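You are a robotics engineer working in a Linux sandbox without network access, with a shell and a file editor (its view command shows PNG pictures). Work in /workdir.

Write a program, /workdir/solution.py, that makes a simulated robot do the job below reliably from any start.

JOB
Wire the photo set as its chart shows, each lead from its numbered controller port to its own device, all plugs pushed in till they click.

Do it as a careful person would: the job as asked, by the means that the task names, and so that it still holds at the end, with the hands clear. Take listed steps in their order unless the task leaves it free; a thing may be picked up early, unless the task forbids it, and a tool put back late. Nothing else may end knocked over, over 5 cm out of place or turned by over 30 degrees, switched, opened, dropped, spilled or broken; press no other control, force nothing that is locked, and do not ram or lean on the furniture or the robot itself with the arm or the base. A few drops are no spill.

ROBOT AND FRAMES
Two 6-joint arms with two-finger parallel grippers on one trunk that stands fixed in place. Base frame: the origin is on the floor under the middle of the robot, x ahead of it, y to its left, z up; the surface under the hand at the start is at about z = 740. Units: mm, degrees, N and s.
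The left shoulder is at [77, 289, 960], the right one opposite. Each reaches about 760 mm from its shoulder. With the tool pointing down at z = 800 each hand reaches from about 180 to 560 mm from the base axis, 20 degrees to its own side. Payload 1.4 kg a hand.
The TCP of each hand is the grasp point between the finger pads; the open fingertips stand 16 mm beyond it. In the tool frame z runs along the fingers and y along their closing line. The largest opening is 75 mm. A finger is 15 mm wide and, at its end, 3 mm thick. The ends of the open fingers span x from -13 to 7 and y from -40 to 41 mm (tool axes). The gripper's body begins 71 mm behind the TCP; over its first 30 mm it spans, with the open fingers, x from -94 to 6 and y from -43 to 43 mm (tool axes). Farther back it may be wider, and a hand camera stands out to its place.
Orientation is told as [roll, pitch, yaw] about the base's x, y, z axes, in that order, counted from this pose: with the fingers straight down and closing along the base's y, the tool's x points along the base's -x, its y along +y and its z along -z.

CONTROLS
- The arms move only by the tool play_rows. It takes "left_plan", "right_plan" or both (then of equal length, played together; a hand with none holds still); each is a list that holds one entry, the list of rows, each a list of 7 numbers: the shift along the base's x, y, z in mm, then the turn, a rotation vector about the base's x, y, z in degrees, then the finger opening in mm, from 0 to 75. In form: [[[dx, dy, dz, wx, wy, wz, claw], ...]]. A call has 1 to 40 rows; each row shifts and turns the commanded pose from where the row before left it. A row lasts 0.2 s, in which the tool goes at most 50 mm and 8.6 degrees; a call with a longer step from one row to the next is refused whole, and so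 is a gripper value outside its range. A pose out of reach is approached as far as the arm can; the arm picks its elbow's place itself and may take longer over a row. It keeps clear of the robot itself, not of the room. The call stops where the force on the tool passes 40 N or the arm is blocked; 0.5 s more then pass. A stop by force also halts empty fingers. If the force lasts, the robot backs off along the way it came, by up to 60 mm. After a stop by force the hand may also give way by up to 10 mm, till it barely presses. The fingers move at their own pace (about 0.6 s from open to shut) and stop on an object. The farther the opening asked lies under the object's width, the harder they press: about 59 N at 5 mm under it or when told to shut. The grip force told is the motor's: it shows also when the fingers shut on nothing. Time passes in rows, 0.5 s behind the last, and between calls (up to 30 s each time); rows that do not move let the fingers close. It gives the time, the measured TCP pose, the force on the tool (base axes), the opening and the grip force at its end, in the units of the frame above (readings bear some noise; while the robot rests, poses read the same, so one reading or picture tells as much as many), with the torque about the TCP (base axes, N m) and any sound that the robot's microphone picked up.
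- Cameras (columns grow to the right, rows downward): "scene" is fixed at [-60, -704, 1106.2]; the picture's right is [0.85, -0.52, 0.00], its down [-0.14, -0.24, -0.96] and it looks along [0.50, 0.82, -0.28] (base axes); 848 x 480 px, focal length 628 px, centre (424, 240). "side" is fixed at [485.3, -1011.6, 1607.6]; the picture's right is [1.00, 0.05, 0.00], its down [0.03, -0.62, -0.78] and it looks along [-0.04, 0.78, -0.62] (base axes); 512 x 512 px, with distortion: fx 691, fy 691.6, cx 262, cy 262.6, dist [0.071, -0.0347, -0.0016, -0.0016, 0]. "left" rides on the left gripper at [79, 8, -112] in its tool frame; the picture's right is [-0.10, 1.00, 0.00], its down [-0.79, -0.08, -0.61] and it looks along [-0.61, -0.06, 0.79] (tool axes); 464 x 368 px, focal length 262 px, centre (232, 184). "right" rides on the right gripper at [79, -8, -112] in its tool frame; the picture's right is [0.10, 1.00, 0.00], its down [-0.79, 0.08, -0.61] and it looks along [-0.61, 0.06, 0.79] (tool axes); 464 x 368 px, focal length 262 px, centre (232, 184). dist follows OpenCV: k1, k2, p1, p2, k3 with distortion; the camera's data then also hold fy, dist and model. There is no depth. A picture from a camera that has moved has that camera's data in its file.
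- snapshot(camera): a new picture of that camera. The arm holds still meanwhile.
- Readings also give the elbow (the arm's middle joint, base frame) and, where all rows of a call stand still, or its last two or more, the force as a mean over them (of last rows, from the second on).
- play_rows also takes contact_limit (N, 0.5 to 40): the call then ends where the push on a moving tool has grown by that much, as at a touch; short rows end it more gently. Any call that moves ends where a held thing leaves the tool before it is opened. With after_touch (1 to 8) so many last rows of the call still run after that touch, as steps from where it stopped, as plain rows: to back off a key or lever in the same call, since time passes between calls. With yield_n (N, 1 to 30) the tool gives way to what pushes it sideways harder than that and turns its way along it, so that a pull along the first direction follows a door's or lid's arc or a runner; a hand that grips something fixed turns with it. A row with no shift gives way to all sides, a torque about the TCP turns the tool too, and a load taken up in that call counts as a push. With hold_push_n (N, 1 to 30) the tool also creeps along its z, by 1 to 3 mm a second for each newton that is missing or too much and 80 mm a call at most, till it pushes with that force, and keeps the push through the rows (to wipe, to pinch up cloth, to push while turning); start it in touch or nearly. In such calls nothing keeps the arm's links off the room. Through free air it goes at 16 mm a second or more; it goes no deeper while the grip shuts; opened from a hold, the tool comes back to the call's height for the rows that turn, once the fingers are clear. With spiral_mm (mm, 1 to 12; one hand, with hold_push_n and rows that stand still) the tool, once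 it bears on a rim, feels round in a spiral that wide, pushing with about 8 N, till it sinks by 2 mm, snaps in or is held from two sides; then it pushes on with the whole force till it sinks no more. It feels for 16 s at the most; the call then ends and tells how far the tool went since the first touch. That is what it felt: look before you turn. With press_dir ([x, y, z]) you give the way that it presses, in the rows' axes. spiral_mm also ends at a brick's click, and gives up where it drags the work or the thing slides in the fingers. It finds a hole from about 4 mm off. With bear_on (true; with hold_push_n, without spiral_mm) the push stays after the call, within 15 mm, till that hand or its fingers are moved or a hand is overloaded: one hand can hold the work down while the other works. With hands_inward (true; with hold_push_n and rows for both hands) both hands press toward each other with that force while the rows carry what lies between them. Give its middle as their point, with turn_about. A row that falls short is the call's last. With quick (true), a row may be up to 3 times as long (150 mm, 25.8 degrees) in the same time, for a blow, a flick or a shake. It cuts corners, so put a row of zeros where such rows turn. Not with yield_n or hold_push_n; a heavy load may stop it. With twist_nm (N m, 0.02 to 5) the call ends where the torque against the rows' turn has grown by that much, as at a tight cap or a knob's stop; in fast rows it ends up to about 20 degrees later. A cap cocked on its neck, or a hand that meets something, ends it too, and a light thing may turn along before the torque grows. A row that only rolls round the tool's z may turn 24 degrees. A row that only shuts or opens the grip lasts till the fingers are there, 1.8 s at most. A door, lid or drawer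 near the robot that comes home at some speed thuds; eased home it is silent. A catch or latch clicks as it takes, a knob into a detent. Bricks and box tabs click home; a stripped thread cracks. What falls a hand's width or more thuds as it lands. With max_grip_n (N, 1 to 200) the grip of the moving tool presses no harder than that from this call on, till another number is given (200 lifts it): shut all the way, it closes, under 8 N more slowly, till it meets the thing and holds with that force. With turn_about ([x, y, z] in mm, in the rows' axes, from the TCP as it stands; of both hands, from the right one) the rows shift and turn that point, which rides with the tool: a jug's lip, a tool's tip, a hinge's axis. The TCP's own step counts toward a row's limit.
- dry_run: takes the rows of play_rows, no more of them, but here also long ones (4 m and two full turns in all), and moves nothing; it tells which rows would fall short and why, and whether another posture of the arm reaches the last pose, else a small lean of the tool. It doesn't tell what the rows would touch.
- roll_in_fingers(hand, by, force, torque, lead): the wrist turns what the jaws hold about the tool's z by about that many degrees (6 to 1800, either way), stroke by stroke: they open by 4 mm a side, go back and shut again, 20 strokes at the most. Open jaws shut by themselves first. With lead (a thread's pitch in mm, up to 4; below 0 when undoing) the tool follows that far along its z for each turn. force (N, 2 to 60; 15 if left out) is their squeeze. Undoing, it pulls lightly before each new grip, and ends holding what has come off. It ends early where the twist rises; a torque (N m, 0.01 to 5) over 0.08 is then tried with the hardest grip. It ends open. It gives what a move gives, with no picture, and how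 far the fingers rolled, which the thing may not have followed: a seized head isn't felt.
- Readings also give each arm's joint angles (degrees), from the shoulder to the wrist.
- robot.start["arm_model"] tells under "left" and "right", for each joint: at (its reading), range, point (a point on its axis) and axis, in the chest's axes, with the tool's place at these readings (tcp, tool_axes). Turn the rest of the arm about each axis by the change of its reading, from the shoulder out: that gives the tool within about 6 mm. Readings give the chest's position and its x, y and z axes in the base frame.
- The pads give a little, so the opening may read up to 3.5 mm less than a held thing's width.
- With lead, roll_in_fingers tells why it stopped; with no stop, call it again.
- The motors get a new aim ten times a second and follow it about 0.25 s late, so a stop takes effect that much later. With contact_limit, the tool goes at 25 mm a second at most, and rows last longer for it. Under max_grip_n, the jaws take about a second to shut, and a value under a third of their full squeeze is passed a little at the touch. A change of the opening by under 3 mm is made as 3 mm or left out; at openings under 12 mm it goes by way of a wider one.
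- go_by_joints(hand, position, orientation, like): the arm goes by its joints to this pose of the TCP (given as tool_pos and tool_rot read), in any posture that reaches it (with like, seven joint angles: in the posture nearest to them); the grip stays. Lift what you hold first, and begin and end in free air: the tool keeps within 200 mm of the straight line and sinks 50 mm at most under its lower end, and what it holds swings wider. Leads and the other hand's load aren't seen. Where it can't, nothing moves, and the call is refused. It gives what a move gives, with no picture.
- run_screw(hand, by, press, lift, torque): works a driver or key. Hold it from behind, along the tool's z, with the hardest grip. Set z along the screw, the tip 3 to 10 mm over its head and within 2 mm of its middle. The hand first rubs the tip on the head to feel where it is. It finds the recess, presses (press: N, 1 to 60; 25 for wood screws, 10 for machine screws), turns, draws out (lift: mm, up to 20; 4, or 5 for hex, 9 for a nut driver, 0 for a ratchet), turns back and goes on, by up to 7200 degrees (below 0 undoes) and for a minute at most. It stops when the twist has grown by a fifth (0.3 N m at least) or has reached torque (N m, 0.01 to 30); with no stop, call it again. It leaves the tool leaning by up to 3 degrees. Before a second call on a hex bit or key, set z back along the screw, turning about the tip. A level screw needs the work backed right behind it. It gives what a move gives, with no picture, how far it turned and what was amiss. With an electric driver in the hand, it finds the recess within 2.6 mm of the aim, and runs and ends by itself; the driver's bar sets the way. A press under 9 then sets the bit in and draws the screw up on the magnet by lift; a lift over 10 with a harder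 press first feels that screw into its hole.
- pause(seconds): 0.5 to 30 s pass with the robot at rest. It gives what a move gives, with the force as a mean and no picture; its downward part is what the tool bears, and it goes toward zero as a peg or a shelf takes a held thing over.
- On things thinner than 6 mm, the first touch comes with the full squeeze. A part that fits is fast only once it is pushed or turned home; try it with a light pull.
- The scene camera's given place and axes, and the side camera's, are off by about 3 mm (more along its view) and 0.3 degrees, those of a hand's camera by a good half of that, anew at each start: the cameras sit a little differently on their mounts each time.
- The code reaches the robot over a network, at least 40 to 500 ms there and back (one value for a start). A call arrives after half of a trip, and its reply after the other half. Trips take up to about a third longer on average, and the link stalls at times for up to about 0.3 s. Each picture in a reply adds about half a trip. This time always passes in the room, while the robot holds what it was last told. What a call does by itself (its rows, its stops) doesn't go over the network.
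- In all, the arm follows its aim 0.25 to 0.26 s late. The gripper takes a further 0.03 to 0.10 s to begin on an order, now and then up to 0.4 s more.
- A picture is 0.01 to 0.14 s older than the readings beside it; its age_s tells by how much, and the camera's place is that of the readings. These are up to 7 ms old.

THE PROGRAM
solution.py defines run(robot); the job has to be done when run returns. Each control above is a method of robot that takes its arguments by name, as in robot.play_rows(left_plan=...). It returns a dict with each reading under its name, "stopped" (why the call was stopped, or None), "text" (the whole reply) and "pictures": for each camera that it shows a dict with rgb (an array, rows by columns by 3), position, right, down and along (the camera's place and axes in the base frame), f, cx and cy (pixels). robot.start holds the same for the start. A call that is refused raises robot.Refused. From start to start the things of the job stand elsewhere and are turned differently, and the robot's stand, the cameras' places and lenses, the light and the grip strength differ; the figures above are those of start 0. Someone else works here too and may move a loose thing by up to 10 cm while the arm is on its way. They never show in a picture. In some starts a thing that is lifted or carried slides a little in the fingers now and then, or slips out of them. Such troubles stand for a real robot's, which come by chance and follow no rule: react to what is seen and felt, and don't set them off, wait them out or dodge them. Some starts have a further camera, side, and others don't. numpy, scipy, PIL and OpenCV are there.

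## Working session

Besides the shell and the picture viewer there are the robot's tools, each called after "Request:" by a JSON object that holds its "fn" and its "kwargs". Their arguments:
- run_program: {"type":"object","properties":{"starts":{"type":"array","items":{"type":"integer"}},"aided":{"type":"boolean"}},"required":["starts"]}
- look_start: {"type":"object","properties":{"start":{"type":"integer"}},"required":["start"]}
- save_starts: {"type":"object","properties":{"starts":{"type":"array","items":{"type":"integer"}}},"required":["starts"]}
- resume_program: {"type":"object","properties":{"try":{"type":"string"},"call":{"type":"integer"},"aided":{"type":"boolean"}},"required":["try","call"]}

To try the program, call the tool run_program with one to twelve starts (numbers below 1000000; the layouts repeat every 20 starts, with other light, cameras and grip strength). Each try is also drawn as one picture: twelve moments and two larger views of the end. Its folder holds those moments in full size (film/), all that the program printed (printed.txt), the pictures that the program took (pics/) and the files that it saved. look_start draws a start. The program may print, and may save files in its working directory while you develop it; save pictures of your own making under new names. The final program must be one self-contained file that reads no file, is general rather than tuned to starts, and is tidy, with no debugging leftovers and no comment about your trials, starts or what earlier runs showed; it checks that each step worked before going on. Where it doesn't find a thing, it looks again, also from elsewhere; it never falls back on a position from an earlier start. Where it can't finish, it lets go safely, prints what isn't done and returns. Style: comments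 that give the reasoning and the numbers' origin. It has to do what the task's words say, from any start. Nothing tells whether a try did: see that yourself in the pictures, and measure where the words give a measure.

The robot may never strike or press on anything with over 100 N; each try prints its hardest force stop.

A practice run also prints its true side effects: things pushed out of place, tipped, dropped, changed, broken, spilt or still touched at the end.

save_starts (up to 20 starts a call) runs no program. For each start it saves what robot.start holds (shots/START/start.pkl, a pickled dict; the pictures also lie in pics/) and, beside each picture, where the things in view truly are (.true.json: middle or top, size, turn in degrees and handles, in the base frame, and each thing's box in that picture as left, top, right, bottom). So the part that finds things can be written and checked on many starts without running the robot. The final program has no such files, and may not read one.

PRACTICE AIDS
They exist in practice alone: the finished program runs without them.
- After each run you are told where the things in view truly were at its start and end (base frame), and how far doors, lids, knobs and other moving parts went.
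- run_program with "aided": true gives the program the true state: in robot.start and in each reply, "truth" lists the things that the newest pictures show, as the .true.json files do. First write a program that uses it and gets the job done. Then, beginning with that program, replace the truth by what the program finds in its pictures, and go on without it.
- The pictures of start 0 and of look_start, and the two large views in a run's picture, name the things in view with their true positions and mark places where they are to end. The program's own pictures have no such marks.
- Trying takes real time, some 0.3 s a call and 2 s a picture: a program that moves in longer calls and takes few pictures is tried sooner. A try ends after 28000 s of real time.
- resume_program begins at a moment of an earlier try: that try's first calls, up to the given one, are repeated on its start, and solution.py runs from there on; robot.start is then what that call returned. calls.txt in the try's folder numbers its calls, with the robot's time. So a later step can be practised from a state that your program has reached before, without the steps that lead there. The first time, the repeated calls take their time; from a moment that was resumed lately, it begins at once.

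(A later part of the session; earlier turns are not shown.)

```bash
cd /workdir && ls && cat src/1_geometry.py
```

```text
__pycache__
an1.py
an10.py
an2.py
an3.py
an4.py
an5.py
an6.py
an7.py
an8.py
an9.py
armk.py
ba.py
ba11.pkl
ba12.pkl
ba3.pkl
ba6.pkl
build.py
cal1.py
dev.py
edge.py
exp.py
geo.py
grip6.pkl
kin.py
lay.pkl
lib.py
mont.py
o.sh
pics
runs
shots
show.py
sol.py
solution.py
src
start0
t1.py
view
"""Wires the photo set: five leads, each from its controller port to its device.

The set is bolted down as one row of boxes, so it serves as the yardstick: it is found in
the fixed cameras, and each arm then calibrates itself on it with its hand camera.  Every
plug is picked off the table with the hand leaning back, felt into its socket, and rocked
home under a growing push till it clicks.

Units: mm, degrees, N.  Unless said otherwise, places are in the set's frame: the base's
axes, with the origin on the table under port 3, on the line of the boxes' front faces.
"""
import itertools
from collections import namedtuple

import cv2
import numpy as np
from scipy.linalg import block_diag

X, Y, Z = np.eye(3)


def turn(vector):
    """Rotation matrix of a rotation vector in degrees."""
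    return cv2.Rodrigues(np.radians(np.asarray(vector, float)))[0]


def turn_of(matrix):
    return np.degrees(cv2.Rodrigues(matrix)[0].ravel())


def unit(vectors):
    return vectors / (np.linalg.norm(vectors, axis=-1, keepdims=True) + 1e-9)


def tidy(matrix):
    """The rotation nearest to a matrix of rounded axes."""
    u, _, v = np.linalg.svd(np.asarray(matrix, float))
    return u @ v


def grid(*ranges):
    return np.stack(np.meshgrid(*ranges, indexing="ij"), -1).reshape(-1, len(ranges))


def span(half, step):
    """Even steps from -half to half, zero among them."""
    return np.arange(-round(half / step), round(half / step) + 1) * float(step)


def wrap(angle):
    return (angle + 180) % 360 - 180


# ---------------------------------------------------------------------------- the set
# Its sizes were measured by fitting boxes to calibrated pictures; good to about 1 mm.

TABLE_HEIGHT = 740.0
Box = namedtuple("Box", "middle axes half pale")


def box(middle, size, roll=0, yaw=0, pale=False):
    return Box(np.array(middle, float), turn(yaw * Z) @ turn(roll * X), np.array(size) / 2, pale)


# Boxes with clean outlines: the cameras are calibrated on these.
LANDMARKS = [
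    box((34.5, 348.5, 28.3), (68, 68.6, 56.5)),                  # foot of the back light
    box((62.4, 202.5, 27.5), (123, 127, 55), pale=True),         # turntable
    box((39, 0, 28.3), (78, 199.8, 56.6)),                       # controller
    box((29, -161, 27.7), (58.4, 62.2, 55.4), pale=True),        # timer
    box((34, -257, 28.3), (68.3, 65, 56.5)),                     # foot of the camera
    box((34, -357.5, 28.3), (68, 68.8, 56.5)),                   # foot of the main light
    box((38.4, 339.9, 177.6), (98, 14.5, 68), 12, -15.8),        # head of the back light
    box((38, -349.6, 177.4), (98, 14.5, 68), -12, 10.1),         # head of the main light
    box((46.3, -264.5, 120), (81.7, 31, 53)),                    # body of the camera
]
OBSTACLES = LANDMARKS + [
    box((48, -232, 120), (42, 36, 42)),                          # lens
    box((62.4, 202.5, 62), (112, 112, 16)),                      # platter
    box((35, 348.5, 100), (12, 12, 90)),                         # the three stems
    box((35, -357.5, 100), (12, 12, 90)),
    box((35, -257, 76), (16, 16, 40)),
]

# The wide sockets take barrel plugs (10 mm pin), the narrow ones jack plugs (14 mm pin).
Socket = namedtuple("Socket", "y wide pale")
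SOCKETS = {
    "port 1": Socket(80.7, True, False),
    "port 2": Socket(40.35, True, False),
    "port 3": Socket(0.0, True, False),
    "port 4": Socket(-40.35, False, False),
    "port 5": Socket(-80.7, False, False),
    "back light": Socket(348.5, True, False),
    "turntable": Socket(202.5, True, True),
    "timer": Socket(-161.0, False, True),
    "camera": Socket(-257.0, False, False),
    "main light": Socket(-357.5, True, False),
}
SOCKET_HEIGHT = 29.3


def mouth(name):
    return np.array([0, SOCKETS[name].y, SOCKET_HEIGHT])


# A plug's body is a cylinder; a plug is told by this cylinder's middle and by its axis,
# which points to the pin.  Behind the body come 10 mm of strain relief.
PLUG_RADIUS, PLUG_HALF = 5.75, 13.0
Plug = namedtuple("Plug", "middle axis score")

# The leads' colours as (log red/green, log blue/green), counted from the table's colour,
# which takes out the light's and the camera's cast.
COLOURS = {
    "yellow": (0.03, -0.69),
    "red": (0.86, 0.20),
    "blue": (-0.41, 0.70),
    "green": (-0.53, -0.17),
    "white": (-0.11, 0.27),
}


def distance_to(points, body):
    """Distance of points from a box; below zero inside it."""
    beyond = np.abs((points - body.middle) @ body.axes) - body.half
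    return np.linalg.norm(np.maximum(beyond, 0), axis=-1) + np.minimum(beyond.max(-1), 0)


def behind_set(points, eye):
    """Which points the set hides from an eye.  The boxes are shrunk by their edge radius,
    so that they do not hide their own outlines."""
    hidden = np.zeros(len(points), bool)
    for body in OBSTACLES:
        start, ray = (eye - body.middle) @ body.axes, (points - eye) @ body.axes + 1e-9
        one, two = (2.5 - body.half - start) / ray, (body.half - 2.5 - start) / ray
        enter, leave = np.minimum(one, two).max(1), np.maximum(one, two).min(1)
        hidden |= (enter < leave) & (enter < 0.995) & (leave > 0)
    return hidden


def set_outline(eye, step=5.0, radius=2.5):
    """The set's outline as seen from an eye: points, outward normals, tangents, paleness."""
    parts = []
    for body in LANDMARKS:
        local_eye = (eye - body.middle) @ body.axes
        for along, signs in itertools.product(range(3), itertools.product((-1, 1), repeat=2)):
            corner = np.insert(np.array(signs, float), along, 0)
            tangent, core = np.eye(3)[along], corner * (body.half - radius)
            normal = unit(np.cross(local_eye - core, tangent))
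            normal *= np.sign(normal @ corner)
            if (normal * corner).min() < 0:      # this rounded edge is not on the outline
                continue
            reach = body.half[along] - radius - 1
            run = np.linspace(-reach, reach, max(2, int(2 * reach / step)))[:, None]
            points = (core + radius * normal + run * tangent) @ body.axes.T + body.middle
            rest = np.r_[body.axes @ normal, body.axes @ tangent, body.pale]
            parts.append(np.c_[points, np.tile(rest, (len(run), 1))])
    rows = np.concatenate(parts)
    rows = rows[~behind_set(rows[:, :3], eye)]
    return rows[:, :3], rows[:, 3:6], rows[:, 6:9], rows[:, 9] > 0


# --------------------------------------------------------------------------- the hand
# A pose is (x, y, z, yaw, roll, tilt): the place of GRIP, the way the hand faces, its lean
# to the side, and its lean back from fingers straight down.

DOWN = np.diag([-1.0, 1.0, -1.0])
# Where a lying plug's axis passes between the pads when the leaning fingertips are on the
# table (tool axes).
GRIP = np.array([-3.0, 0.0, 14.9])
# Cuts through a finger, taken from its outline in pictures: tool z, front x, thickness.
FINGER = [(17, -7, 3), (0, -19, 5), (-14, -35, 8.5), (-31, -55, 15.5), (-42, -75, 20),
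          (-48, -98, 23), (-57, -98, 24)]
# The rest of the hand as (low corner, high corner): slide, motor, wrist, camera, its stalk.
PALM = [((-98, -43, -85), (6, 43, -57)), ((-95, -30, -108), (-17, 30, -85)),
        ((-78, -34, -200), (-12, 34, -108)), ((70, -22, -136), (100, 22, -106)),
        ((-12, -12, -127), (70, 12, -115))]


def attitude(yaw, roll, tilt):
    return turn(yaw * Z) @ turn(roll * X) @ turn(-tilt * Y) @ DOWN


def angles_of(rotation):
    m = rotation @ DOWN
    return np.degrees([np.arctan2(-m[0, 1], m[1, 1]), np.arcsin(m[2, 1]),
                       np.arctan2(m[2, 0], m[2, 2])])


def hand_pieces(gap):
    """The hand as convex pieces of 2 x 2 x 2 corners in tool axes, fingers first."""
    pieces = []
    for side in (-1, 1):
        cuts = [[[(x, side * (gap / 2 + y), z) for y in (0, thick)] for x in (front, 5)]
                for z, front, thick in FINGER]
        pieces += [np.array(pair, float) for pair in zip(cuts, cuts[1:])]
    return pieces + [grid(*zip(low, high)).reshape(2, 2, 2, 3) for low, high in PALM]


def hand_skin(gap):
    """Points at most 8 mm apart all over the hand, counted from GRIP."""
    points = []
    for corners in hand_pieces(gap):
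        counts = [int(np.linalg.norm(np.diff(corners, axis=k), axis=-1).max() / 8) + 2
                  for k in range(3)]
        mix = grid(*[np.linspace(0, 1, n) for n in counts])
        mix = mix[((mix == 0) | (mix == 1)).any(1)]
        weights = np.stack([1 - mix, mix], -1)
        points.append(np.einsum("ni,nj,nk,ijkx->nx", *weights.transpose(1, 0, 2), corners))
    return np.concatenate(points) - GRIP


def clearance(pose, skin, bodies=OBSTACLES):
    """Least distance between the hand at a pose and the set."""
    points = pose[:3] + skin @ attitude(*pose[3:]).T
    middle = points.mean(0)
    near = [body for body in bodies if distance_to(middle, body) < 220]
    return min([distance_to(points, body).min() for body in near] + [100.0])
```

```bash
cd /workdir && cat src/2_vision.py
```

```text
# ----------------------------------------------------------------------------- vision

def sample(image, pixels):
    """Bilinear values of an image at any array of pixel places."""
    flat = np.nan_to_num(pixels).reshape(-1, 2).astype(np.float32)
    rows = np.pad(flat, ((0, 1024 - len(flat) % 1024), (0, 0))).reshape(-1, 1024, 2)
    values = cv2.remap(image, rows, None, cv2.INTER_LINEAR, borderMode=cv2.BORDER_REPLICATE)
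    shape = image.shape[2:]
    return values.reshape((-1,) + shape)[:len(flat)].reshape(pixels.shape[:-1] + shape)


def ramp(values, low, high):
    return np.clip((values - low) / (high - low), 0, 1)


class View:
    """A picture and the place of its camera."""

    def __init__(self, picture):
        self.place = np.array(picture["position"], float)
        self.axes = tidy([picture["right"], picture["down"], picture["along"]])
        self.focal = np.array([picture["f"], picture.get("fy", picture["f"])])
        self.centre = np.array([picture["cx"], picture["cy"]]) - 0.5
        self.dist = picture.get("dist")
        # In logarithms a shadow shifts the brightness and leaves the colour alone.  The
        # added 12 and 4 grey levels keep the grain of dark parts small.
        smooth = cv2.GaussianBlur(np.asarray(picture["rgb"], np.float32), (0, 0), 0.7)
        logs, finer = np.log(smooth + 12), np.log(smooth + 4)
        self.tone = np.dstack([logs.mean(2), logs[..., 0] - logs[..., 2]])   # light, warmth
        self.hue = np.dstack([finer[..., 0] - finer[..., 1], finer[..., 2] - finer[..., 1],
                              finer[..., 1]])
        self.free = np.ones(smooth.shape[:2], np.float32)
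        self.free[[0, 1, -2, -1]] = self.free[:, [0, 1, -2, -1]] = 0

    def pixels(self, local):
        """Pixel places of points in the camera's axes; far off for those out of its view."""
        flat = local[..., :2] / np.maximum(local[..., 2:], 1)
        square = (flat ** 2).sum(-1, keepdims=True)
        if self.dist is not None:
            k1, k2, p1, p2, k3 = self.dist
            flat = (flat * (1 + square * (k1 + square * (k2 + square * k3))
                            + 2 * (flat @ [p2, p1])[..., None]) + square * [p2, p1])
        return np.where((square < 2) & (local[..., 2:] > 20),
                        flat * self.focal + self.centre, -1e3)

    def project(self, points):
        return self.pixels((points - self.place) @ self.axes.T)

    def shows(self, pixels):
        return sample(self.free, pixels) > 0.99

    def cover(self, pieces, margin):
        """Marks convex things, given by their corners, as being in the way."""
        mask = np.zeros(self.free.shape, np.uint8)
        for corners in pieces:
            local = (corners.reshape(-1, 3) - self.place) @ self.axes.T
            pixels = local[:, :2] / np.maximum(local[:, 2:], 10) * self.focal + self.centre
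            cv2.fillConvexPoly(mask, cv2.convexHull(pixels.round().astype(np.int32)), 1)
        self.free[cv2.dilate(mask, np.ones((2 * margin + 1,) * 2, np.uint8)) > 0] = 0

    def across(self, points, normals, tangents):
        """Pixel places of outline points, and the outline's outward direction there."""
        pixels = self.project(points)
        side = unit(self.project(points + tangents) - pixels) @ [[0, 1], [-1, 0]]
        outward = ((self.project(points + normals) - pixels) * side).sum(-1, keepdims=True)
        return pixels, side * np.sign(outward)

    # ---- the set

    def edge_votes(self, pixels, sides):
        """For each set of outline pixels, how many lie on an edge of the right direction.
        Edges of over 3 % contrast count alike, so that print does not outvote outlines."""
        blurred = cv2.GaussianBlur(self.tone * np.float32([1, 2.5]), (0, 0), 1.8)
        gx, gy = (cv2.Sobel(blurred, cv2.CV_32F, *order) / 8 for order in ((1, 0), (0, 1)))
        xx, xy, yy = (gx * gx).sum(2), (gx * gy).sum(2), (gy * gy).sum(2)
        field = np.dstack([xx - yy, 2 * xy]) * (self.free / (xx + yy + 0.017 ** 2))[..., None]
        doubled = np.c_[sides[:, 0] ** 2 - sides[:, 1] ** 2, 2 * sides[:, 0] * sides[:, 1]]
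        return np.concatenate([(sample(field, part) * doubled).sum((1, 2)) for part in pixels])

    def edge_matches(self, reach):
        """The set's outline against the picture, looked for within reach pixels.
        Gives points, pixel directions, misses in pixels and weights."""
        points, normals, tangents, pale = set_outline(self.place)
        pixels, sides = self.across(points, normals, tangents)
        keep = self.shows(pixels + 3 * sides) & self.shows(pixels - 3 * sides)
        points, pixels, sides, pale = points[keep], pixels[keep], sides[keep], pale[keep]
        steps = span(reach + 1, 0.5)
        profile = sample(self.tone, pixels[:, None] + sides[:, None] * steps[:, None])
        light, warmth = (profile[:, 2:] - profile[:, :-2]).transpose(2, 0, 1)
        # Going outward, the picture gets lighter at a dark box, and warmer (wood) at both.
        rise = np.where(pale[:, None], 2.5 * warmth + 0.4 * np.abs(light), light + warmth)
        steps, inner = steps[2:-2], rise[:, 1:-1]
        peaks = (inner >= rise[:, :-2]) & (inner >= rise[:, 2:])
        liked = peaks * np.sqrt(np.maximum(inner, 0)) * np.exp(-0.5 * (steps / reach) ** 2)
        best, each = liked.argmax(1), np.arange(len(points))
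        before, top, after = (rise[each, best + k] for k in range(3))
        shift = np.clip((before - after) / np.minimum(before - 2 * top + after, -1e-6), -1, 1)
        weight = ramp(top, 0.025, 0.12) * peaks[each, best]
        return points, sides, steps[best] + shift / 4, weight

    def ring_matches(self):
        """Like edge_matches, for the empty sockets within 300 mm (farther ones blur away).
        On dark boxes they show as light rings, on pale boxes as dark dots."""
        found = []
        patch = grid(span(10.5, 0.5), span(10.5, 0.5)).reshape(43, 43, 2) @ [Y, Z]
        radii = np.linalg.norm(patch[10:-10, 10:-10], axis=-1)
        for name, socket in SOCKETS.items():
            point, ray = mouth(name), mouth(name) - self.place
            pixel = self.project(point)
            if np.linalg.norm(ray) > 300 or unit(ray)[0] < 0.45 or not self.shows(pixel):
                continue
            if socket.pale:
                shape = ramp(radii - (3.1 if socket.wide else 2.1), -0.8, 0.8)
            else:
                shape = np.exp(-((radii - (3.7 if socket.wide else 2.9)) / 0.9) ** 2)
            seen = sample(self.tone, self.project(point + patch))[..., 0]
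            likeness = cv2.matchTemplate(seen, shape.astype(np.float32), cv2.TM_CCOEFF_NORMED)
            i, j = np.unravel_index(likeness.argmax(), likeness.shape)
            if likeness[i, j] > 0.55 and 0 < min(i, j) and max(i, j) < len(likeness) - 1:
                top = np.maximum(likeness[i - 1:i + 2, j - 1:j + 2] - 0.7 * likeness[i, j], 0)
                place = (patch[i + 10:i + 13, j + 10:j + 13] * top[..., None]).sum((0, 1))
                miss = self.project(point + place / top.sum()) - pixel
                found += [np.r_[point, side, miss @ side, 1] for side in np.eye(2)]
        rows = np.array(found).reshape(-1, 7)
        return rows[:, :3], rows[:, 3:5], rows[:, 5], rows[:, 6]

    def match_set(self, reach):
        """Normal equations for a shift and turn of the camera that would lay the set onto
        the picture, and the counts of outline points that fit and that are in view."""
        edges = self.edge_matches(reach)
        # Points of one edge share their errors: about eight of them tell as much as a ring.
        groups = [(*edges[:3], edges[3] / 8)] + [self.ring_matches()] * (reach <= 6)
        points, sides, miss, weight = (np.concatenate(part) for part in zip(*groups))
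        slope = np.stack([((self.project(points + 0.1 * axis) - self.project(points))
                           * sides).sum(1) * 10 for axis in (X, Y, Z)], 1)
        rows = -np.c_[slope, np.radians(np.cross(points - self.place, slope))]
        # A match is good to 0.4 px in the picture and 0.5 mm in the model.
        variance = 0.4 ** 2 + 0.5 ** 2 * (slope ** 2).sum(1)
        weight = weight / variance / (1 + miss ** 2 / (2 * variance + (reach / 3) ** 2)) ** 2
        fitting = (edges[3] * (np.abs(edges[2]) < 1.2)).sum()
        return rows.T @ (rows * weight[:, None]), rows.T @ (weight * miss), fitting, len(edges[0])

    # ---- the plugs

    def table_hue(self):
        """The table's colour and brightness in this picture, or None if it hardly shows."""
        pixels = self.project(grid(np.arange(-230, -10, 6.0), span(500, 6), [0.0]))
        pixels = pixels[self.shows(pixels)]
        return np.median(sample(self.hue, pixels), 0) if len(pixels) > 100 else None

    def likeness(self, colour, table):
        """Per pixel, from 0 to 1: how much it looks like a lead of that colour."""
        hue, aim = self.hue - table.astype(np.float32), np.float32(COLOURS[colour])
        along = hue[..., :2] @ aim / (aim @ aim)
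        aside = np.linalg.norm(hue[..., :2] - along[..., None] * aim, axis=-1)
        like = ramp(along, 0.25, 0.75) * ramp(aside - 0.25 * np.linalg.norm(aim), 0.2, 0.05)
        if colour == "white":
            # Black things are as neutral as white ones, and blue is "whiter than white".
            like *= ramp(hue[..., 2], -1.1, -0.5)
            like *= 1 - cv2.dilate(ramp(along, 1.7, 2.1), np.ones((5, 5), np.uint8))
        return like.astype(np.float32)

    def plug_scores(self, like, middle, axis, shifts, width):
        """How well a plug's outline parts its colour from the rest, for shifts of the plug:
        the mean step in likeness from width pixels inside to as many outside."""
        eye = self.place - middle
        side = unit(np.cross(axis, eye))
        up, front = np.cross(side, axis), np.sign(eye @ axis)
        rows = [np.r_[a * axis + sign * radius * side, sign * side, axis] for sign in (-1, 1)
                for a, radius in [(a, PLUG_RADIUS) for a in span(11, 2.75)]
                + [(-16, 3.4), (-19, 3.0), (-22, 2.6)]]
        # Of each end, half the rim is outline; the strain relief hides the rear one's middle.
        for end, angles in ((1, span(60, 15)), (-1, (-65, -55, -45, 45, 55, 65))):
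            for c, s in zip(np.cos(np.radians(angles)), np.sin(np.radians(angles))):
                radial = -end * front * c * up + s * side
                rows.append(np.r_[end * PLUG_HALF * axis + (PLUG_RADIUS - 0.3) * radial,
                                  end * axis, np.cross(axis, radial)])
        points, normals, tangents = np.split(np.array(rows), 3, axis=1)
        sides = width * self.across(middle + points, normals, tangents)[1]
        pixels = self.project(middle + points + shifts[:, None])
        step = sample(like, pixels - sides) - sample(like, pixels + sides)
        return (step * sample(self.free, pixels - sides)).mean(1)

    def fit_lying(self, like, plug, reach, swing):
        """The best fit of a plug on the table within reach mm and swing degrees of a guess."""
        best = plug
        for reach, swing in ((reach, swing), (reach / 5, swing / 3), (0.6, 1.5)):
            guess, best = best, None
            shifts = grid(span(reach, reach / 6), span(reach, reach / 6), [0.0])
            scale = self.focal[0] / np.linalg.norm(guess.middle - self.place)
            for angle in span(swing, swing / 3):
                axis = turn(angle * Z) @ guess.axis
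                width = np.clip(reach * scale / 5, 1.3, 3.0)
                scores = self.plug_scores(like, guess.middle, axis, shifts, width)
                if best is None or scores.max() > best.score:
                    best = Plug(guess.middle + shifts[scores.argmax()], axis, scores.max())
        return best

    def find_lying(self, like):
        """All plugs of a colour that lie on the table, the clearest first."""
        xs, ys = np.arange(-330.0, 5), span(560, 1)
        points = grid(xs, ys, [PLUG_RADIUS])
        plan = sample(like * self.free, self.project(points)).reshape(len(xs), len(ys))
        spots = grid(span(26, 1), span(26, 1)).reshape(53, 53, 2)
        # Only a plug is thick enough to fill a 7 mm square; that leaves few places to try.
        thick = cv2.blur(plan, (7, 7))
        peaks = (thick > 0.5) & (cv2.blur(plan, (31, 31)) < 0.7)
        heat, ways = np.zeros_like(plan), np.zeros_like(plan)
        for angle in range(0, 180, 15):
            a, b = np.abs(spots @ turn(angle * Z)[:2, :2]).transpose(2, 0, 1)
            body, beside = (a < 12) & (b < 5), (a < 18) & (b > 4) & (b < 12) & ((b > 8) | (a > 15))
            answer = cv2.filter2D(plan, -1, body / body.sum() - beside / beside.sum())
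            ways, heat = np.where(answer > heat, angle, ways), np.maximum(heat, answer)
        heat, plugs = heat * peaks, []
        while heat.max() > 0.25 and len(plugs) < 6:
            i, j = np.unravel_index(heat.argmax(), heat.shape)
            heat[max(i - 9, 0):i + 10, max(j - 9, 0):j + 10] = 0
            middle, axis = np.array([xs[i], ys[j], PLUG_RADIUS]), turn(ways[i, j] * Z) @ X
            fits = [self.fit_lying(like, Plug(middle, sign * axis, 0), 6, 15) for sign in (-1, 1)]
            plugs.append(max(fits, key=lambda p: p.score + 0.3 * self.tail(like, p)))
        plugs.sort(key=lambda plug: -plug.score)
        return [plug for k, plug in enumerate(plugs)
                if all(np.linalg.norm(plug.middle - other.middle) > 10 for other in plugs[:k])]

    def tail(self, like, plug):
        """From 0 to 1: how surely a cable leaves the plug's rear end."""
        ways = np.array([turn(angle * Z) @ plug.axis for angle in span(20, 2.5)])
        points = plug.middle - np.arange(16, 40, 3.0)[:, None, None] * ways
        return sample(like * self.free, self.project(points)).max(1).mean()


def locate_set(pictures):
    """The set's origin in the base frame: the place on the table where its outline gathers
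    most votes in the fixed cameras.  It stands square to the robot and within its reach."""
    places = grid(np.arange(420, 640, 3.0), span(240, 3), [TABLE_HEIGHT])
    guess, votes = places.mean(0), 0
    for view in (View(pictures[name]) for name in ("scene", "side") if name in pictures):
        points, normals, tangents, _ = set_outline(view.place - guess, step=8)
        sides = view.across(points + guess, normals, tangents)[1]
        votes = votes + view.edge_votes((view.project(points + part[:, None])
                                         for part in np.array_split(places, 12)), sides)
    return places[votes.argmax()]
```

```bash
cd /workdir && cat src/3_arm.py && cat build.py dev.py t1.py
```

```text
# ---------------------------------------------------------------------------- the arms

JOINTS = [0, 1, 3, 4, 5, 6]          # the readings list seven; the third does not move
# Joint stiffness in N m / rad, from pushes against the table.  At the fingertips that is
# only about 0.2 N / mm, so pushes have to be commanded as joint offsets.
STIFFNESS = np.array([80.0, 80, 80, 15, 10, 10])
# Friction stops a joint this many degrees short of its command, going up and going down.
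LAG = np.array([[0.4, 1.25, 0.7, 1.1, 1.15, 0.95], [-0.4, -1.25, -1.3, -1.2, -0.8, -0.95]])
# Gravity does not load the first joint, so its link trails the motor by the gear's play.
PLAY = 0.23
# What the calibration finds, and how far off it may be at first: the joints' zeros, the
# play and the sag per N m, the camera's seat (shift, turn), and the set's origin.
ZERO, SAG, SEAT, ORIGIN = slice(0, 6), slice(6, 12), slice(12, 18), slice(18, 21)
SPREAD = np.r_[[2.0] * 6, 0.08, 0.1, 0.15, 0.3, 0.5, 0.5, [1.5] * 3, [0.2] * 3, 7, 7, 2]
# What that leaves unexplained in any one posture, per joint.
LOCAL_SPREAD = np.array([0.15, 0.1, 0.12, 0.2, 0.25, 0.25])


class Arm:
    """One arm, steered by the true angles of its links ("links") rather than by its
    motors' readings ("motors"), which are off by up to 4 degrees."""

    def __init__(self, robot, side, origin):
        self.robot, self.side, self.reply = robot, side, robot.start
        model, chest = robot.start["arm_model"][side], np.array(robot.start["chest position"])
        self.at = np.array(model["at"])[JOINTS]
        self.limits = np.array(model["range"])[JOINTS].T
        self.points = np.array(model["point"])[JOINTS] + chest
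        self.axes = unit(np.array(model["axis"])[JOINTS])
        self.tcp, self.tool = model["tcp"] + chest, tidy(model["tool_axes"]).T
        self.cal = np.zeros(len(SPREAD))
        self.cal[SAG.start], self.cal[ORIGIN] = -PLAY, origin
        self.cov, self.local = np.diag(SPREAD ** 2), np.zeros(6)
        self.motors, self.play, self.lag = self.at, 0.0, LAG.copy()
        self.gap = self.reply[side + "_finger_gap"]
        self.read(self.reply)
        self.command = self.motors
        place, rotation = self.chain(self.motors)[:2]
        view = View(robot.start["pictures"][side])
        self.seat = rotation.T @ (view.place - place), rotation.T @ view.axes.T

    # ---- kinematics

    def chain(self, angles, point=np.zeros(3)):
        """For joint angles: a tool point's place in the base frame, the tool's axes, the
        point's Jacobian (mm and degrees per degree), and gravity's torque on the joints."""
        rotation, shift, pivots, axes = np.eye(3), np.zeros(3), np.zeros((6, 3)), np.zeros((6, 3))
        for j in range(6):
            pivots[j], axes[j] = rotation @ self.points[j] + shift, rotation @ self.axes[j]
            step = turn(axes[j] * (angles[j] - self.at[j]))
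            rotation, shift = step @ rotation, step @ (shift - pivots[j]) + pivots[j]
        tcp, tool = rotation @ self.tcp + shift, rotation @ self.tool
        place = tcp + tool @ point
        # Rough weights (N) of the links will do, since the sag per N m is calibrated.
        middles = np.array([(pivots[1] + pivots[2]) / 2, (pivots[2] + pivots[3]) / 2,
                            pivots[4], pivots[5], tcp + tool @ [-35, 0, -95]])
        carried = np.triu(np.tile([12.0, 9, 4, 4, 7], (6, 1)), -1)
        levers = carried @ middles - carried.sum(1)[:, None] * pivots
        torque = (levers[:, 0] * axes[:, 1] - levers[:, 1] * axes[:, 0]) / 1000
        return place, tool, np.c_[np.radians(np.cross(axes, place - pivots)), axes].T, torque

    def solve(self, place, rotation, angles, point=np.zeros(3)):
        """Joint angles near the given ones for a pose in the base frame, or None."""
        for _ in range(30):
            at, tool, jacobian, _ = self.chain(angles, point)
            miss = np.r_[place - at, turn_of(rotation @ tool.T)]
            if np.abs(miss).max() < 0.005:
                return angles
            step = np.linalg.solve(jacobian.T @ jacobian + 1e-4 * np.eye(6), jacobian.T @ miss)
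            angles = angles + step * min(1, 15 / np.abs(step).max())
        return None

    def load(self, angles, play):
        return np.r_[play, self.chain(angles)[3][1:]]

    def offsets(self, angles, play):
        return self.cal[ZERO] + self.cal[SAG] * self.load(angles, play) + self.local

    def links(self):
        return self.motors + self.offsets(self.motors, self.play)

    def frame(self):
        """The true place of GRIP and the tool's true axes."""
        place, rotation = self.chain(self.links(), GRIP)[:2]
        return place - self.cal[ORIGIN], rotation

    def pose(self):
        place, rotation = self.frame()
        return np.r_[place, angles_of(rotation)]

    def links_for(self, pose, near=None):
        """Link angles for a pose, or None where a joint would come within 3 degrees of its
        limit.  Without near, it starts from a plain posture that faces the place."""
        place = pose[:3] + self.cal[ORIGIN]
        if near is None:
            away = place - self.points[0]
            bearing = np.degrees(np.arctan2(away[1], away[0]))
            near = np.array([bearing, 40, 95, 30, 90, wrap(bearing - pose[3])])
        links = self.solve(place, attitude(*pose[3:]), near, GRIP)
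        if links is None:
            return None
        motors = links - self.offsets(links, 0)
        return links if (self.limits[0] + 3 < motors).all() and (motors < self.limits[1] - 3).all() else None

    # ---- moving

    def track(self, motors):
        self.play = float(np.clip(self.play + (motors[0] - self.motors[0]) / PLAY, -1, 1))
        self.motors = motors

    def read(self, reply):
        """Takes the motors' angles from the tool's pose, which is told more finely."""
        roll, pitch, yaw = reply[self.side + "_tool_rot"]
        rotation = turn(yaw * Z) @ turn(pitch * Y) @ turn(roll * X) @ DOWN
        rough = np.array(reply[self.side + "_joint angles"])[JOINTS]
        fine = self.solve(np.array(reply[self.side + "_tool_pos"]), rotation, rough)
        self.reply = reply
        self.track(rough if fine is None else fine)

    def send(self, commands):
        """Plays joint commands, one to a row.  Tells what was heard; a stop ends it."""
        rows, (place, rotation) = [], self.chain(self.command)[:2]
        for command in commands:
            new_place, new_rotation = self.chain(command)[:2]
            step = np.r_[new_place - place, turn_of(new_rotation @ rotation.T)]
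            parts = int(max(np.linalg.norm(step[:3]) / 48, np.linalg.norm(step[3:]) / 8.3)) + 1
            rows += [(step / parts).tolist() + [float(self.gap)]] * parts
            place, rotation = new_place, new_rotation
        self.command, heard = commands[-1], ""
        for first in range(0, len(rows), 40):
            self.read(self.robot.play_rows(**{self.side + "_plan": [rows[first:first + 40]]}))
            heard += str(self.reply.get("heard") or "")
            if self.reply["stopped"]:            # the robot then drops its command
                trace("STOPPED", self.reply["stopped"])
                self.command = self.motors
                break
        return heard

    def yielding(self, links, force, point):
        """Joint offsets that make a tool point, if it is held back, push with a force."""
        torque = np.degrees(self.chain(links, point)[2][:3]).T @ force / 1000
        return np.degrees(torque / STIFFNESS)

    def path(self, poses, step):
        """Link angles along straight lines through poses, or None if out of reach."""
        start, links, path = self.pose(), self.links(), []
        for pose in poses:
            change = pose - start
            count = int(max(np.linalg.norm(change[:3]) / step, np.linalg.norm(change[3:]) / 6)) + 1
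            for k in range(1, count + 1):
                links = self.links_for(start + change * k / count, links)
                if links is None:
                    return None
                path.append(links)
            start = pose
        return path

    def follow(self, path, force=None, point=GRIP):
        """Moves through link angles.  Each joint is commanded ahead by its lag in the way
        that it goes.  A force is built up over the path's last three rows."""
        held, lag, play = self.links(), self.lag.mean(0), self.play
        commands, run = [], np.zeros(6)
        for k, links in enumerate(path):
            change = np.where(np.abs(links - held) > 0.12, links - held, 0)
            run = np.where(change * run < 0, 0, run) + change
            lag = np.where(change > 0, self.lag[0], np.where(change < 0, self.lag[1], lag))
            held, play = held + change, np.sign(change[0]) or play
            motors = held - self.offsets(held - self.cal[ZERO], play)
            commands.append(motors + lag)
            if force is not None:
                commands[-1] += self.yielding(links, force * ramp(k - len(path), -4, -1), point)
        self.send(commands)
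        if abs(run[0]) > 1 and not self.reply["stopped"]:
            self.play = play
        if force is None and not self.reply["stopped"]:
            # Friction differs from arm to arm, and a lead tugs: keep learning the lag.
            short = np.clip(motors - self.motors, -0.5, 0.5) * 0.3
            self.lag += np.array([run > 1, run < -1]) * short
            self.lag = np.clip(self.lag, LAG - 0.7, LAG + 0.7)
        return not self.reply["stopped"]

    def move(self, *poses, step=20.0, force=None, point=GRIP):
        """Moves in straight lines, step mm to a row.  Tells whether it could."""
        path = self.path(poses, step)
        done = path is not None and self.follow(path, force, point)
        trace("  move", self.side, poses[-1], "miss", self.pose() - poses[-1], "" if done else "FAILED")
        return done

    def travel(self, goal, step=25.0):
        """Goes to a pose by the first of some ways that keeps 15 mm off the set (or what the
        ends allow): straight, or drawn back from the row, or also raised and upright."""
        start, skin = self.pose(), hand_skin(max(self.gap, 12))
        goal = np.r_[goal[:3], wrap(goal[3]), goal[4:]]
        room = min(15, clearance(start, skin) - 1, clearance(goal, skin) - 1)
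        self.local = np.zeros(6)
        for back, height, lean in ((0, 0, 1), (-80, 0, 1), (-140, 0, 1), (-170, 130, 0.3)):
            ways = [np.r_[min(p[0], back), p[1], max(p[2], height), p[3], p[4:] * lean]
                    for p in (start, goal)]
            for via in ([[]] if back == 0 else [ways[:1], ways[1:], ways]):
                path = self.path(via + [goal], step)
                if path is not None and all(self.room_at(links, skin) > room for links in path):
                    done = self.follow(path)
                    trace("  travel", self.side, goal, len(via), "miss", self.pose() - goal)
                    return done
        trace("  NO WAY", start, goal)
        return False

    def room_at(self, links, skin):
        place, rotation = self.chain(links, GRIP)[:2]
        return clearance(np.r_[place - self.cal[ORIGIN], angles_of(rotation)], skin)

    def grip(self, gap):
        """Sets the opening, waits for the fingers, and tells where they stopped."""
        self.gap = gap
        self.send([self.command])
        return self.opening()

    def opening(self):
        return self.reply[self.side + "_finger_gap"]

    # ---- looking

    def snap(self):
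        """A picture by the hand camera, its own hand marked, placed by the calibration."""
        view = View(self.robot.snapshot(camera=self.side)["pictures"][self.side])
        rotation = view.axes.T @ self.seat[1].T
        place = view.place - rotation @ self.seat[0]
        motors = self.solve(place, rotation, self.motors)      # it may have crept since
        self.track(self.motors if motors is None else motors)
        view.motors, view.load = self.motors, self.load(self.motors, self.play)
        view.cover([place + piece @ rotation.T for piece in hand_pieces(self.opening())[:-3]], 4)
        self.aim(view, self.cal, self.local)
        return view

    def aim(self, view, cal, local):
        """Places a view's camera by a calibration.  Gives the change of its place and axes
        with each number of cal and local."""
        links = view.motors + cal[ZERO] + cal[SAG] * view.load + local
        place, rotation, jacobian, _ = self.chain(links, self.seat[0] + cal[SEAT][:3])
        view.place = place - cal[ORIGIN]
        view.axes = (rotation @ turn(cal[SEAT][3:]) @ self.seat[1]).T
        return np.c_[jacobian, jacobian * view.load, block_diag(rotation, rotation),
                     -np.eye(6, 3), jacobian]

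    def fit(self, views, reaches, cal):
        """Refines a calibration till the set lies on the views, searching ever more narrowly.
        Gives it, its covariance, the views' own joint offsets, and their counts of fit."""
        size = len(cal)
        prior = block_diag(np.linalg.inv(self.cov), *[np.diag(LOCAL_SPREAD ** -2)] * len(views))
        mean, state = (np.r_[start, np.zeros(6 * len(views))] for start in (self.cal, cal))
        for reach in reaches:
            matrix, pull, counts = prior.copy(), prior @ (mean - state), []
            for k, view in enumerate(views):
                part = np.r_[:size, size + 6 * k:size + 6 * k + 6]
                slopes = self.aim(view, state[:size], state[part[size:]])
                own_matrix, own_pull, *count = view.match_set(reach)
                matrix[np.ix_(part, part)] += slopes.T @ own_matrix @ slopes
                pull[part] += slopes.T @ own_pull
                counts.append(count)
            state = state + np.linalg.solve(matrix, pull)
        return (state[:size], np.linalg.inv(matrix)[:size, :size], state[size:].reshape(-1, 6),
                np.array(counts))

    def first_guess(self, view):
        """A rough calibration from one view: the best turn of the hand, up to 8 degrees."""
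        slopes = self.aim(view, self.cal, np.zeros(6))[:, :len(self.cal)]
        points, normals, tangents, _ = set_outline(view.place, step=8)
        pixels, sides = view.across(points, normals, tangents)
        keep = (np.abs(pixels - view.centre) < view.centre + 40).all(1)
        turns = grid(span(8, 0.7), span(8, 0.7), span(7, 1.4)) @ view.axes
        rotations = np.array([turn(vector) for vector in turns])
        pivot = view.place + 137 * view.axes[2]               # about the fingertips
        places = pivot + rotations @ (view.place - pivot)
        local = (points[keep] - places[:, None]) @ rotations @ view.axes.T
        best = view.edge_votes([view.pixels(local)], sides[keep]).argmax()
        doubt = slopes @ self.cov @ slopes.T + np.diag([10.0, 10, 10, 1, 1, 1]) ** 2
        change = np.r_[places[best] - view.place, turns[best]]
        return self.cal + self.cov @ slopes.T @ np.linalg.solve(doubt, change)

    def calibrate(self, views):
        """The first calibration.  Each view gives a guess; the one that leads to the best fit
        of all views wins.  Tells whether the set was really seen."""
        results = []
        for view in views:
            guess = self.fit([view], (14, 10, 8, 6, 4), self.first_guess(view))[0]
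            results.append(self.fit(views, (14, 12, 10, 8, 6, 4, 3, 2), guess))
            trace("  cal", (results[-1][3][:, 0] / np.maximum(results[-1][3][:, 1], 1)).round(2).tolist())
        cal, cov, locals_, counts = max(results, key=lambda result: result[3][:, 0].sum())
        if counts[:, 0].sum() < 0.5 * counts[:, 1].sum() + 50:
            return False
        self.cal, self.cov = cal, cov
        for view, local in zip(views, locals_):
            self.aim(view, cal, local)
        return True

    def look(self):
        """A picture that also corrects the calibration, if enough of the set fits in it."""
        view = self.snap()
        cal, cov, locals_, counts = self.fit([view], (9, 7, 5, 4, 3, 2), self.cal)
        before = self.pose()
        if counts[0, 0] > 0.4 * counts[0, 1] + 8:
            self.cal, self.cov, self.local = cal, cov, locals_[0]
        self.aim(view, self.cal, self.local)
        trace("  look", counts[0], "rings", len(view.ring_matches()[0]) // 2, "shift", self.pose() - before, view=view, arm=self)
        return view


"""build.py [final]: joins src/*.py; dev build keeps the trace lines"""
import glob,sys,re
s=''.join(open(f).read() for f in sorted(glob.glob('/workdir/src/*.py')))
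open('/workdir/sol.py','w').write(s.replace('\nX, Y, Z = np.eye(3)','import sys; sys.path.insert(0,"/workdir"); from dev import trace, true_plug\nX, Y, Z = np.eye(3)',1))
if sys.argv[1:]==['final']:
    open('/workdir/solution.py','w').write(''.join(l for l in s.splitlines(True) if not l.strip().startswith('trace(')))
else:
    open('/workdir/solution.py','w').write(open('/workdir/sol.py').read()+'\n_run=run\ndef run(robot):\n    import dev\n'+''.join('    '+a+'\n' for a in sys.argv[1:])+'    dev.main(_run,robot)\n')
import numpy as np, pickle, sys, time
np.set_printoptions(precision=1,suppress=True,linewidth=220)
OUT=None; ROB=None; LOG=[]
def trace(*a,view=None,arm=None,**kw):
    global OUT
    if OUT is None: OUT=open('out.txt','w') if ROB else sys.stdout
    pre=f'{ROB.t:.0f}/{ROB.n}' if ROB else ''
    if view is not None and ROB:
        LOG[-1].update(place=view.place.copy(),axes=view.axes.copy(),cal=arm.cal.copy(),frame=arm.frame(),gap=arm.opening()); pre+=f' #{len(LOG)-1}'
    if ROB and LOG: LOG[-1].update(kw)
    print(pre,*[round(float(x),2) if isinstance(x,(float,np.floating)) else x for x in a],file=OUT,flush=True)
class Wrap:
    def __init__(s,r): s.r=r; s.start=r.start; s.Refused=r.Refused; s.t=0; s.n=0; s.truth=r.start.get('truth'); s.last={}
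    def __getattr__(s,name):
        def f(**kw):
            r=getattr(s.r,name)(**kw); s.n+=1; s.t=r.get('t',s.t)
            if name=='snapshot':
                s.truth=r.get('truth'); c=kw['camera']; LOG.append(dict(cam=c,pic=r['pictures'][c],truth=s.truth,read=s.last,n=s.n))
            else: s.last={k:v for k,v in r.items() if k not in('pictures','truth','text')}
            return r
        return f
def true_plug(colour,origin,near):
    """truth in the set frame: body middle, heading, tilt"""
    if not ROB or not ROB.truth: return None
    o=np.array([541.5 if origin[0]>517 else 491.5,min((-130,-80,-30,20,70),key=lambda v:abs(v-origin[1])),740]); out=[]
    for t in ROB.truth:
        if t['name']==colour+' plug':
            a=np.radians(t['yaw']+90); d=np.array([np.cos(a),np.sin(a),0]); c=np.array(t['centre'])-o-d*(2 if t['size'][2]>48 else 0); out.append(np.r_[c,(t['yaw']+270)%360-180,t['tilt']-90])
    return min(out,key=lambda v:np.linalg.norm(v[:3]-near)) if out else None
def main(run,robot):
    global ROB
    ROB=Wrap(robot); t0=time.time()
    try: run(ROB)
    finally:
        trace('END real',round(time.time()-t0),'cpu',round(time.process_time())); pickle.dump(dict(start=robot.start,log=LOG),open('log.pkl','wb'))
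from sol import *
import pickle,time
L=pickle.load(open('lay.pkl','rb'))
class Fake: pass
for s in range(20):
    st=pickle.load(open(f'shots/{s}/start.pkl','rb')); t=time.time()
    o=locate_set(st['pictures']); o2=locate_set({'scene':st['pictures']['scene']}); print(s,o[:2]-L[s]['o'],o2[:2]-L[s]['o'],round(time.time()-t,1),[k for k in st['pictures'] if 'dist' in st['pictures'][k]])
```

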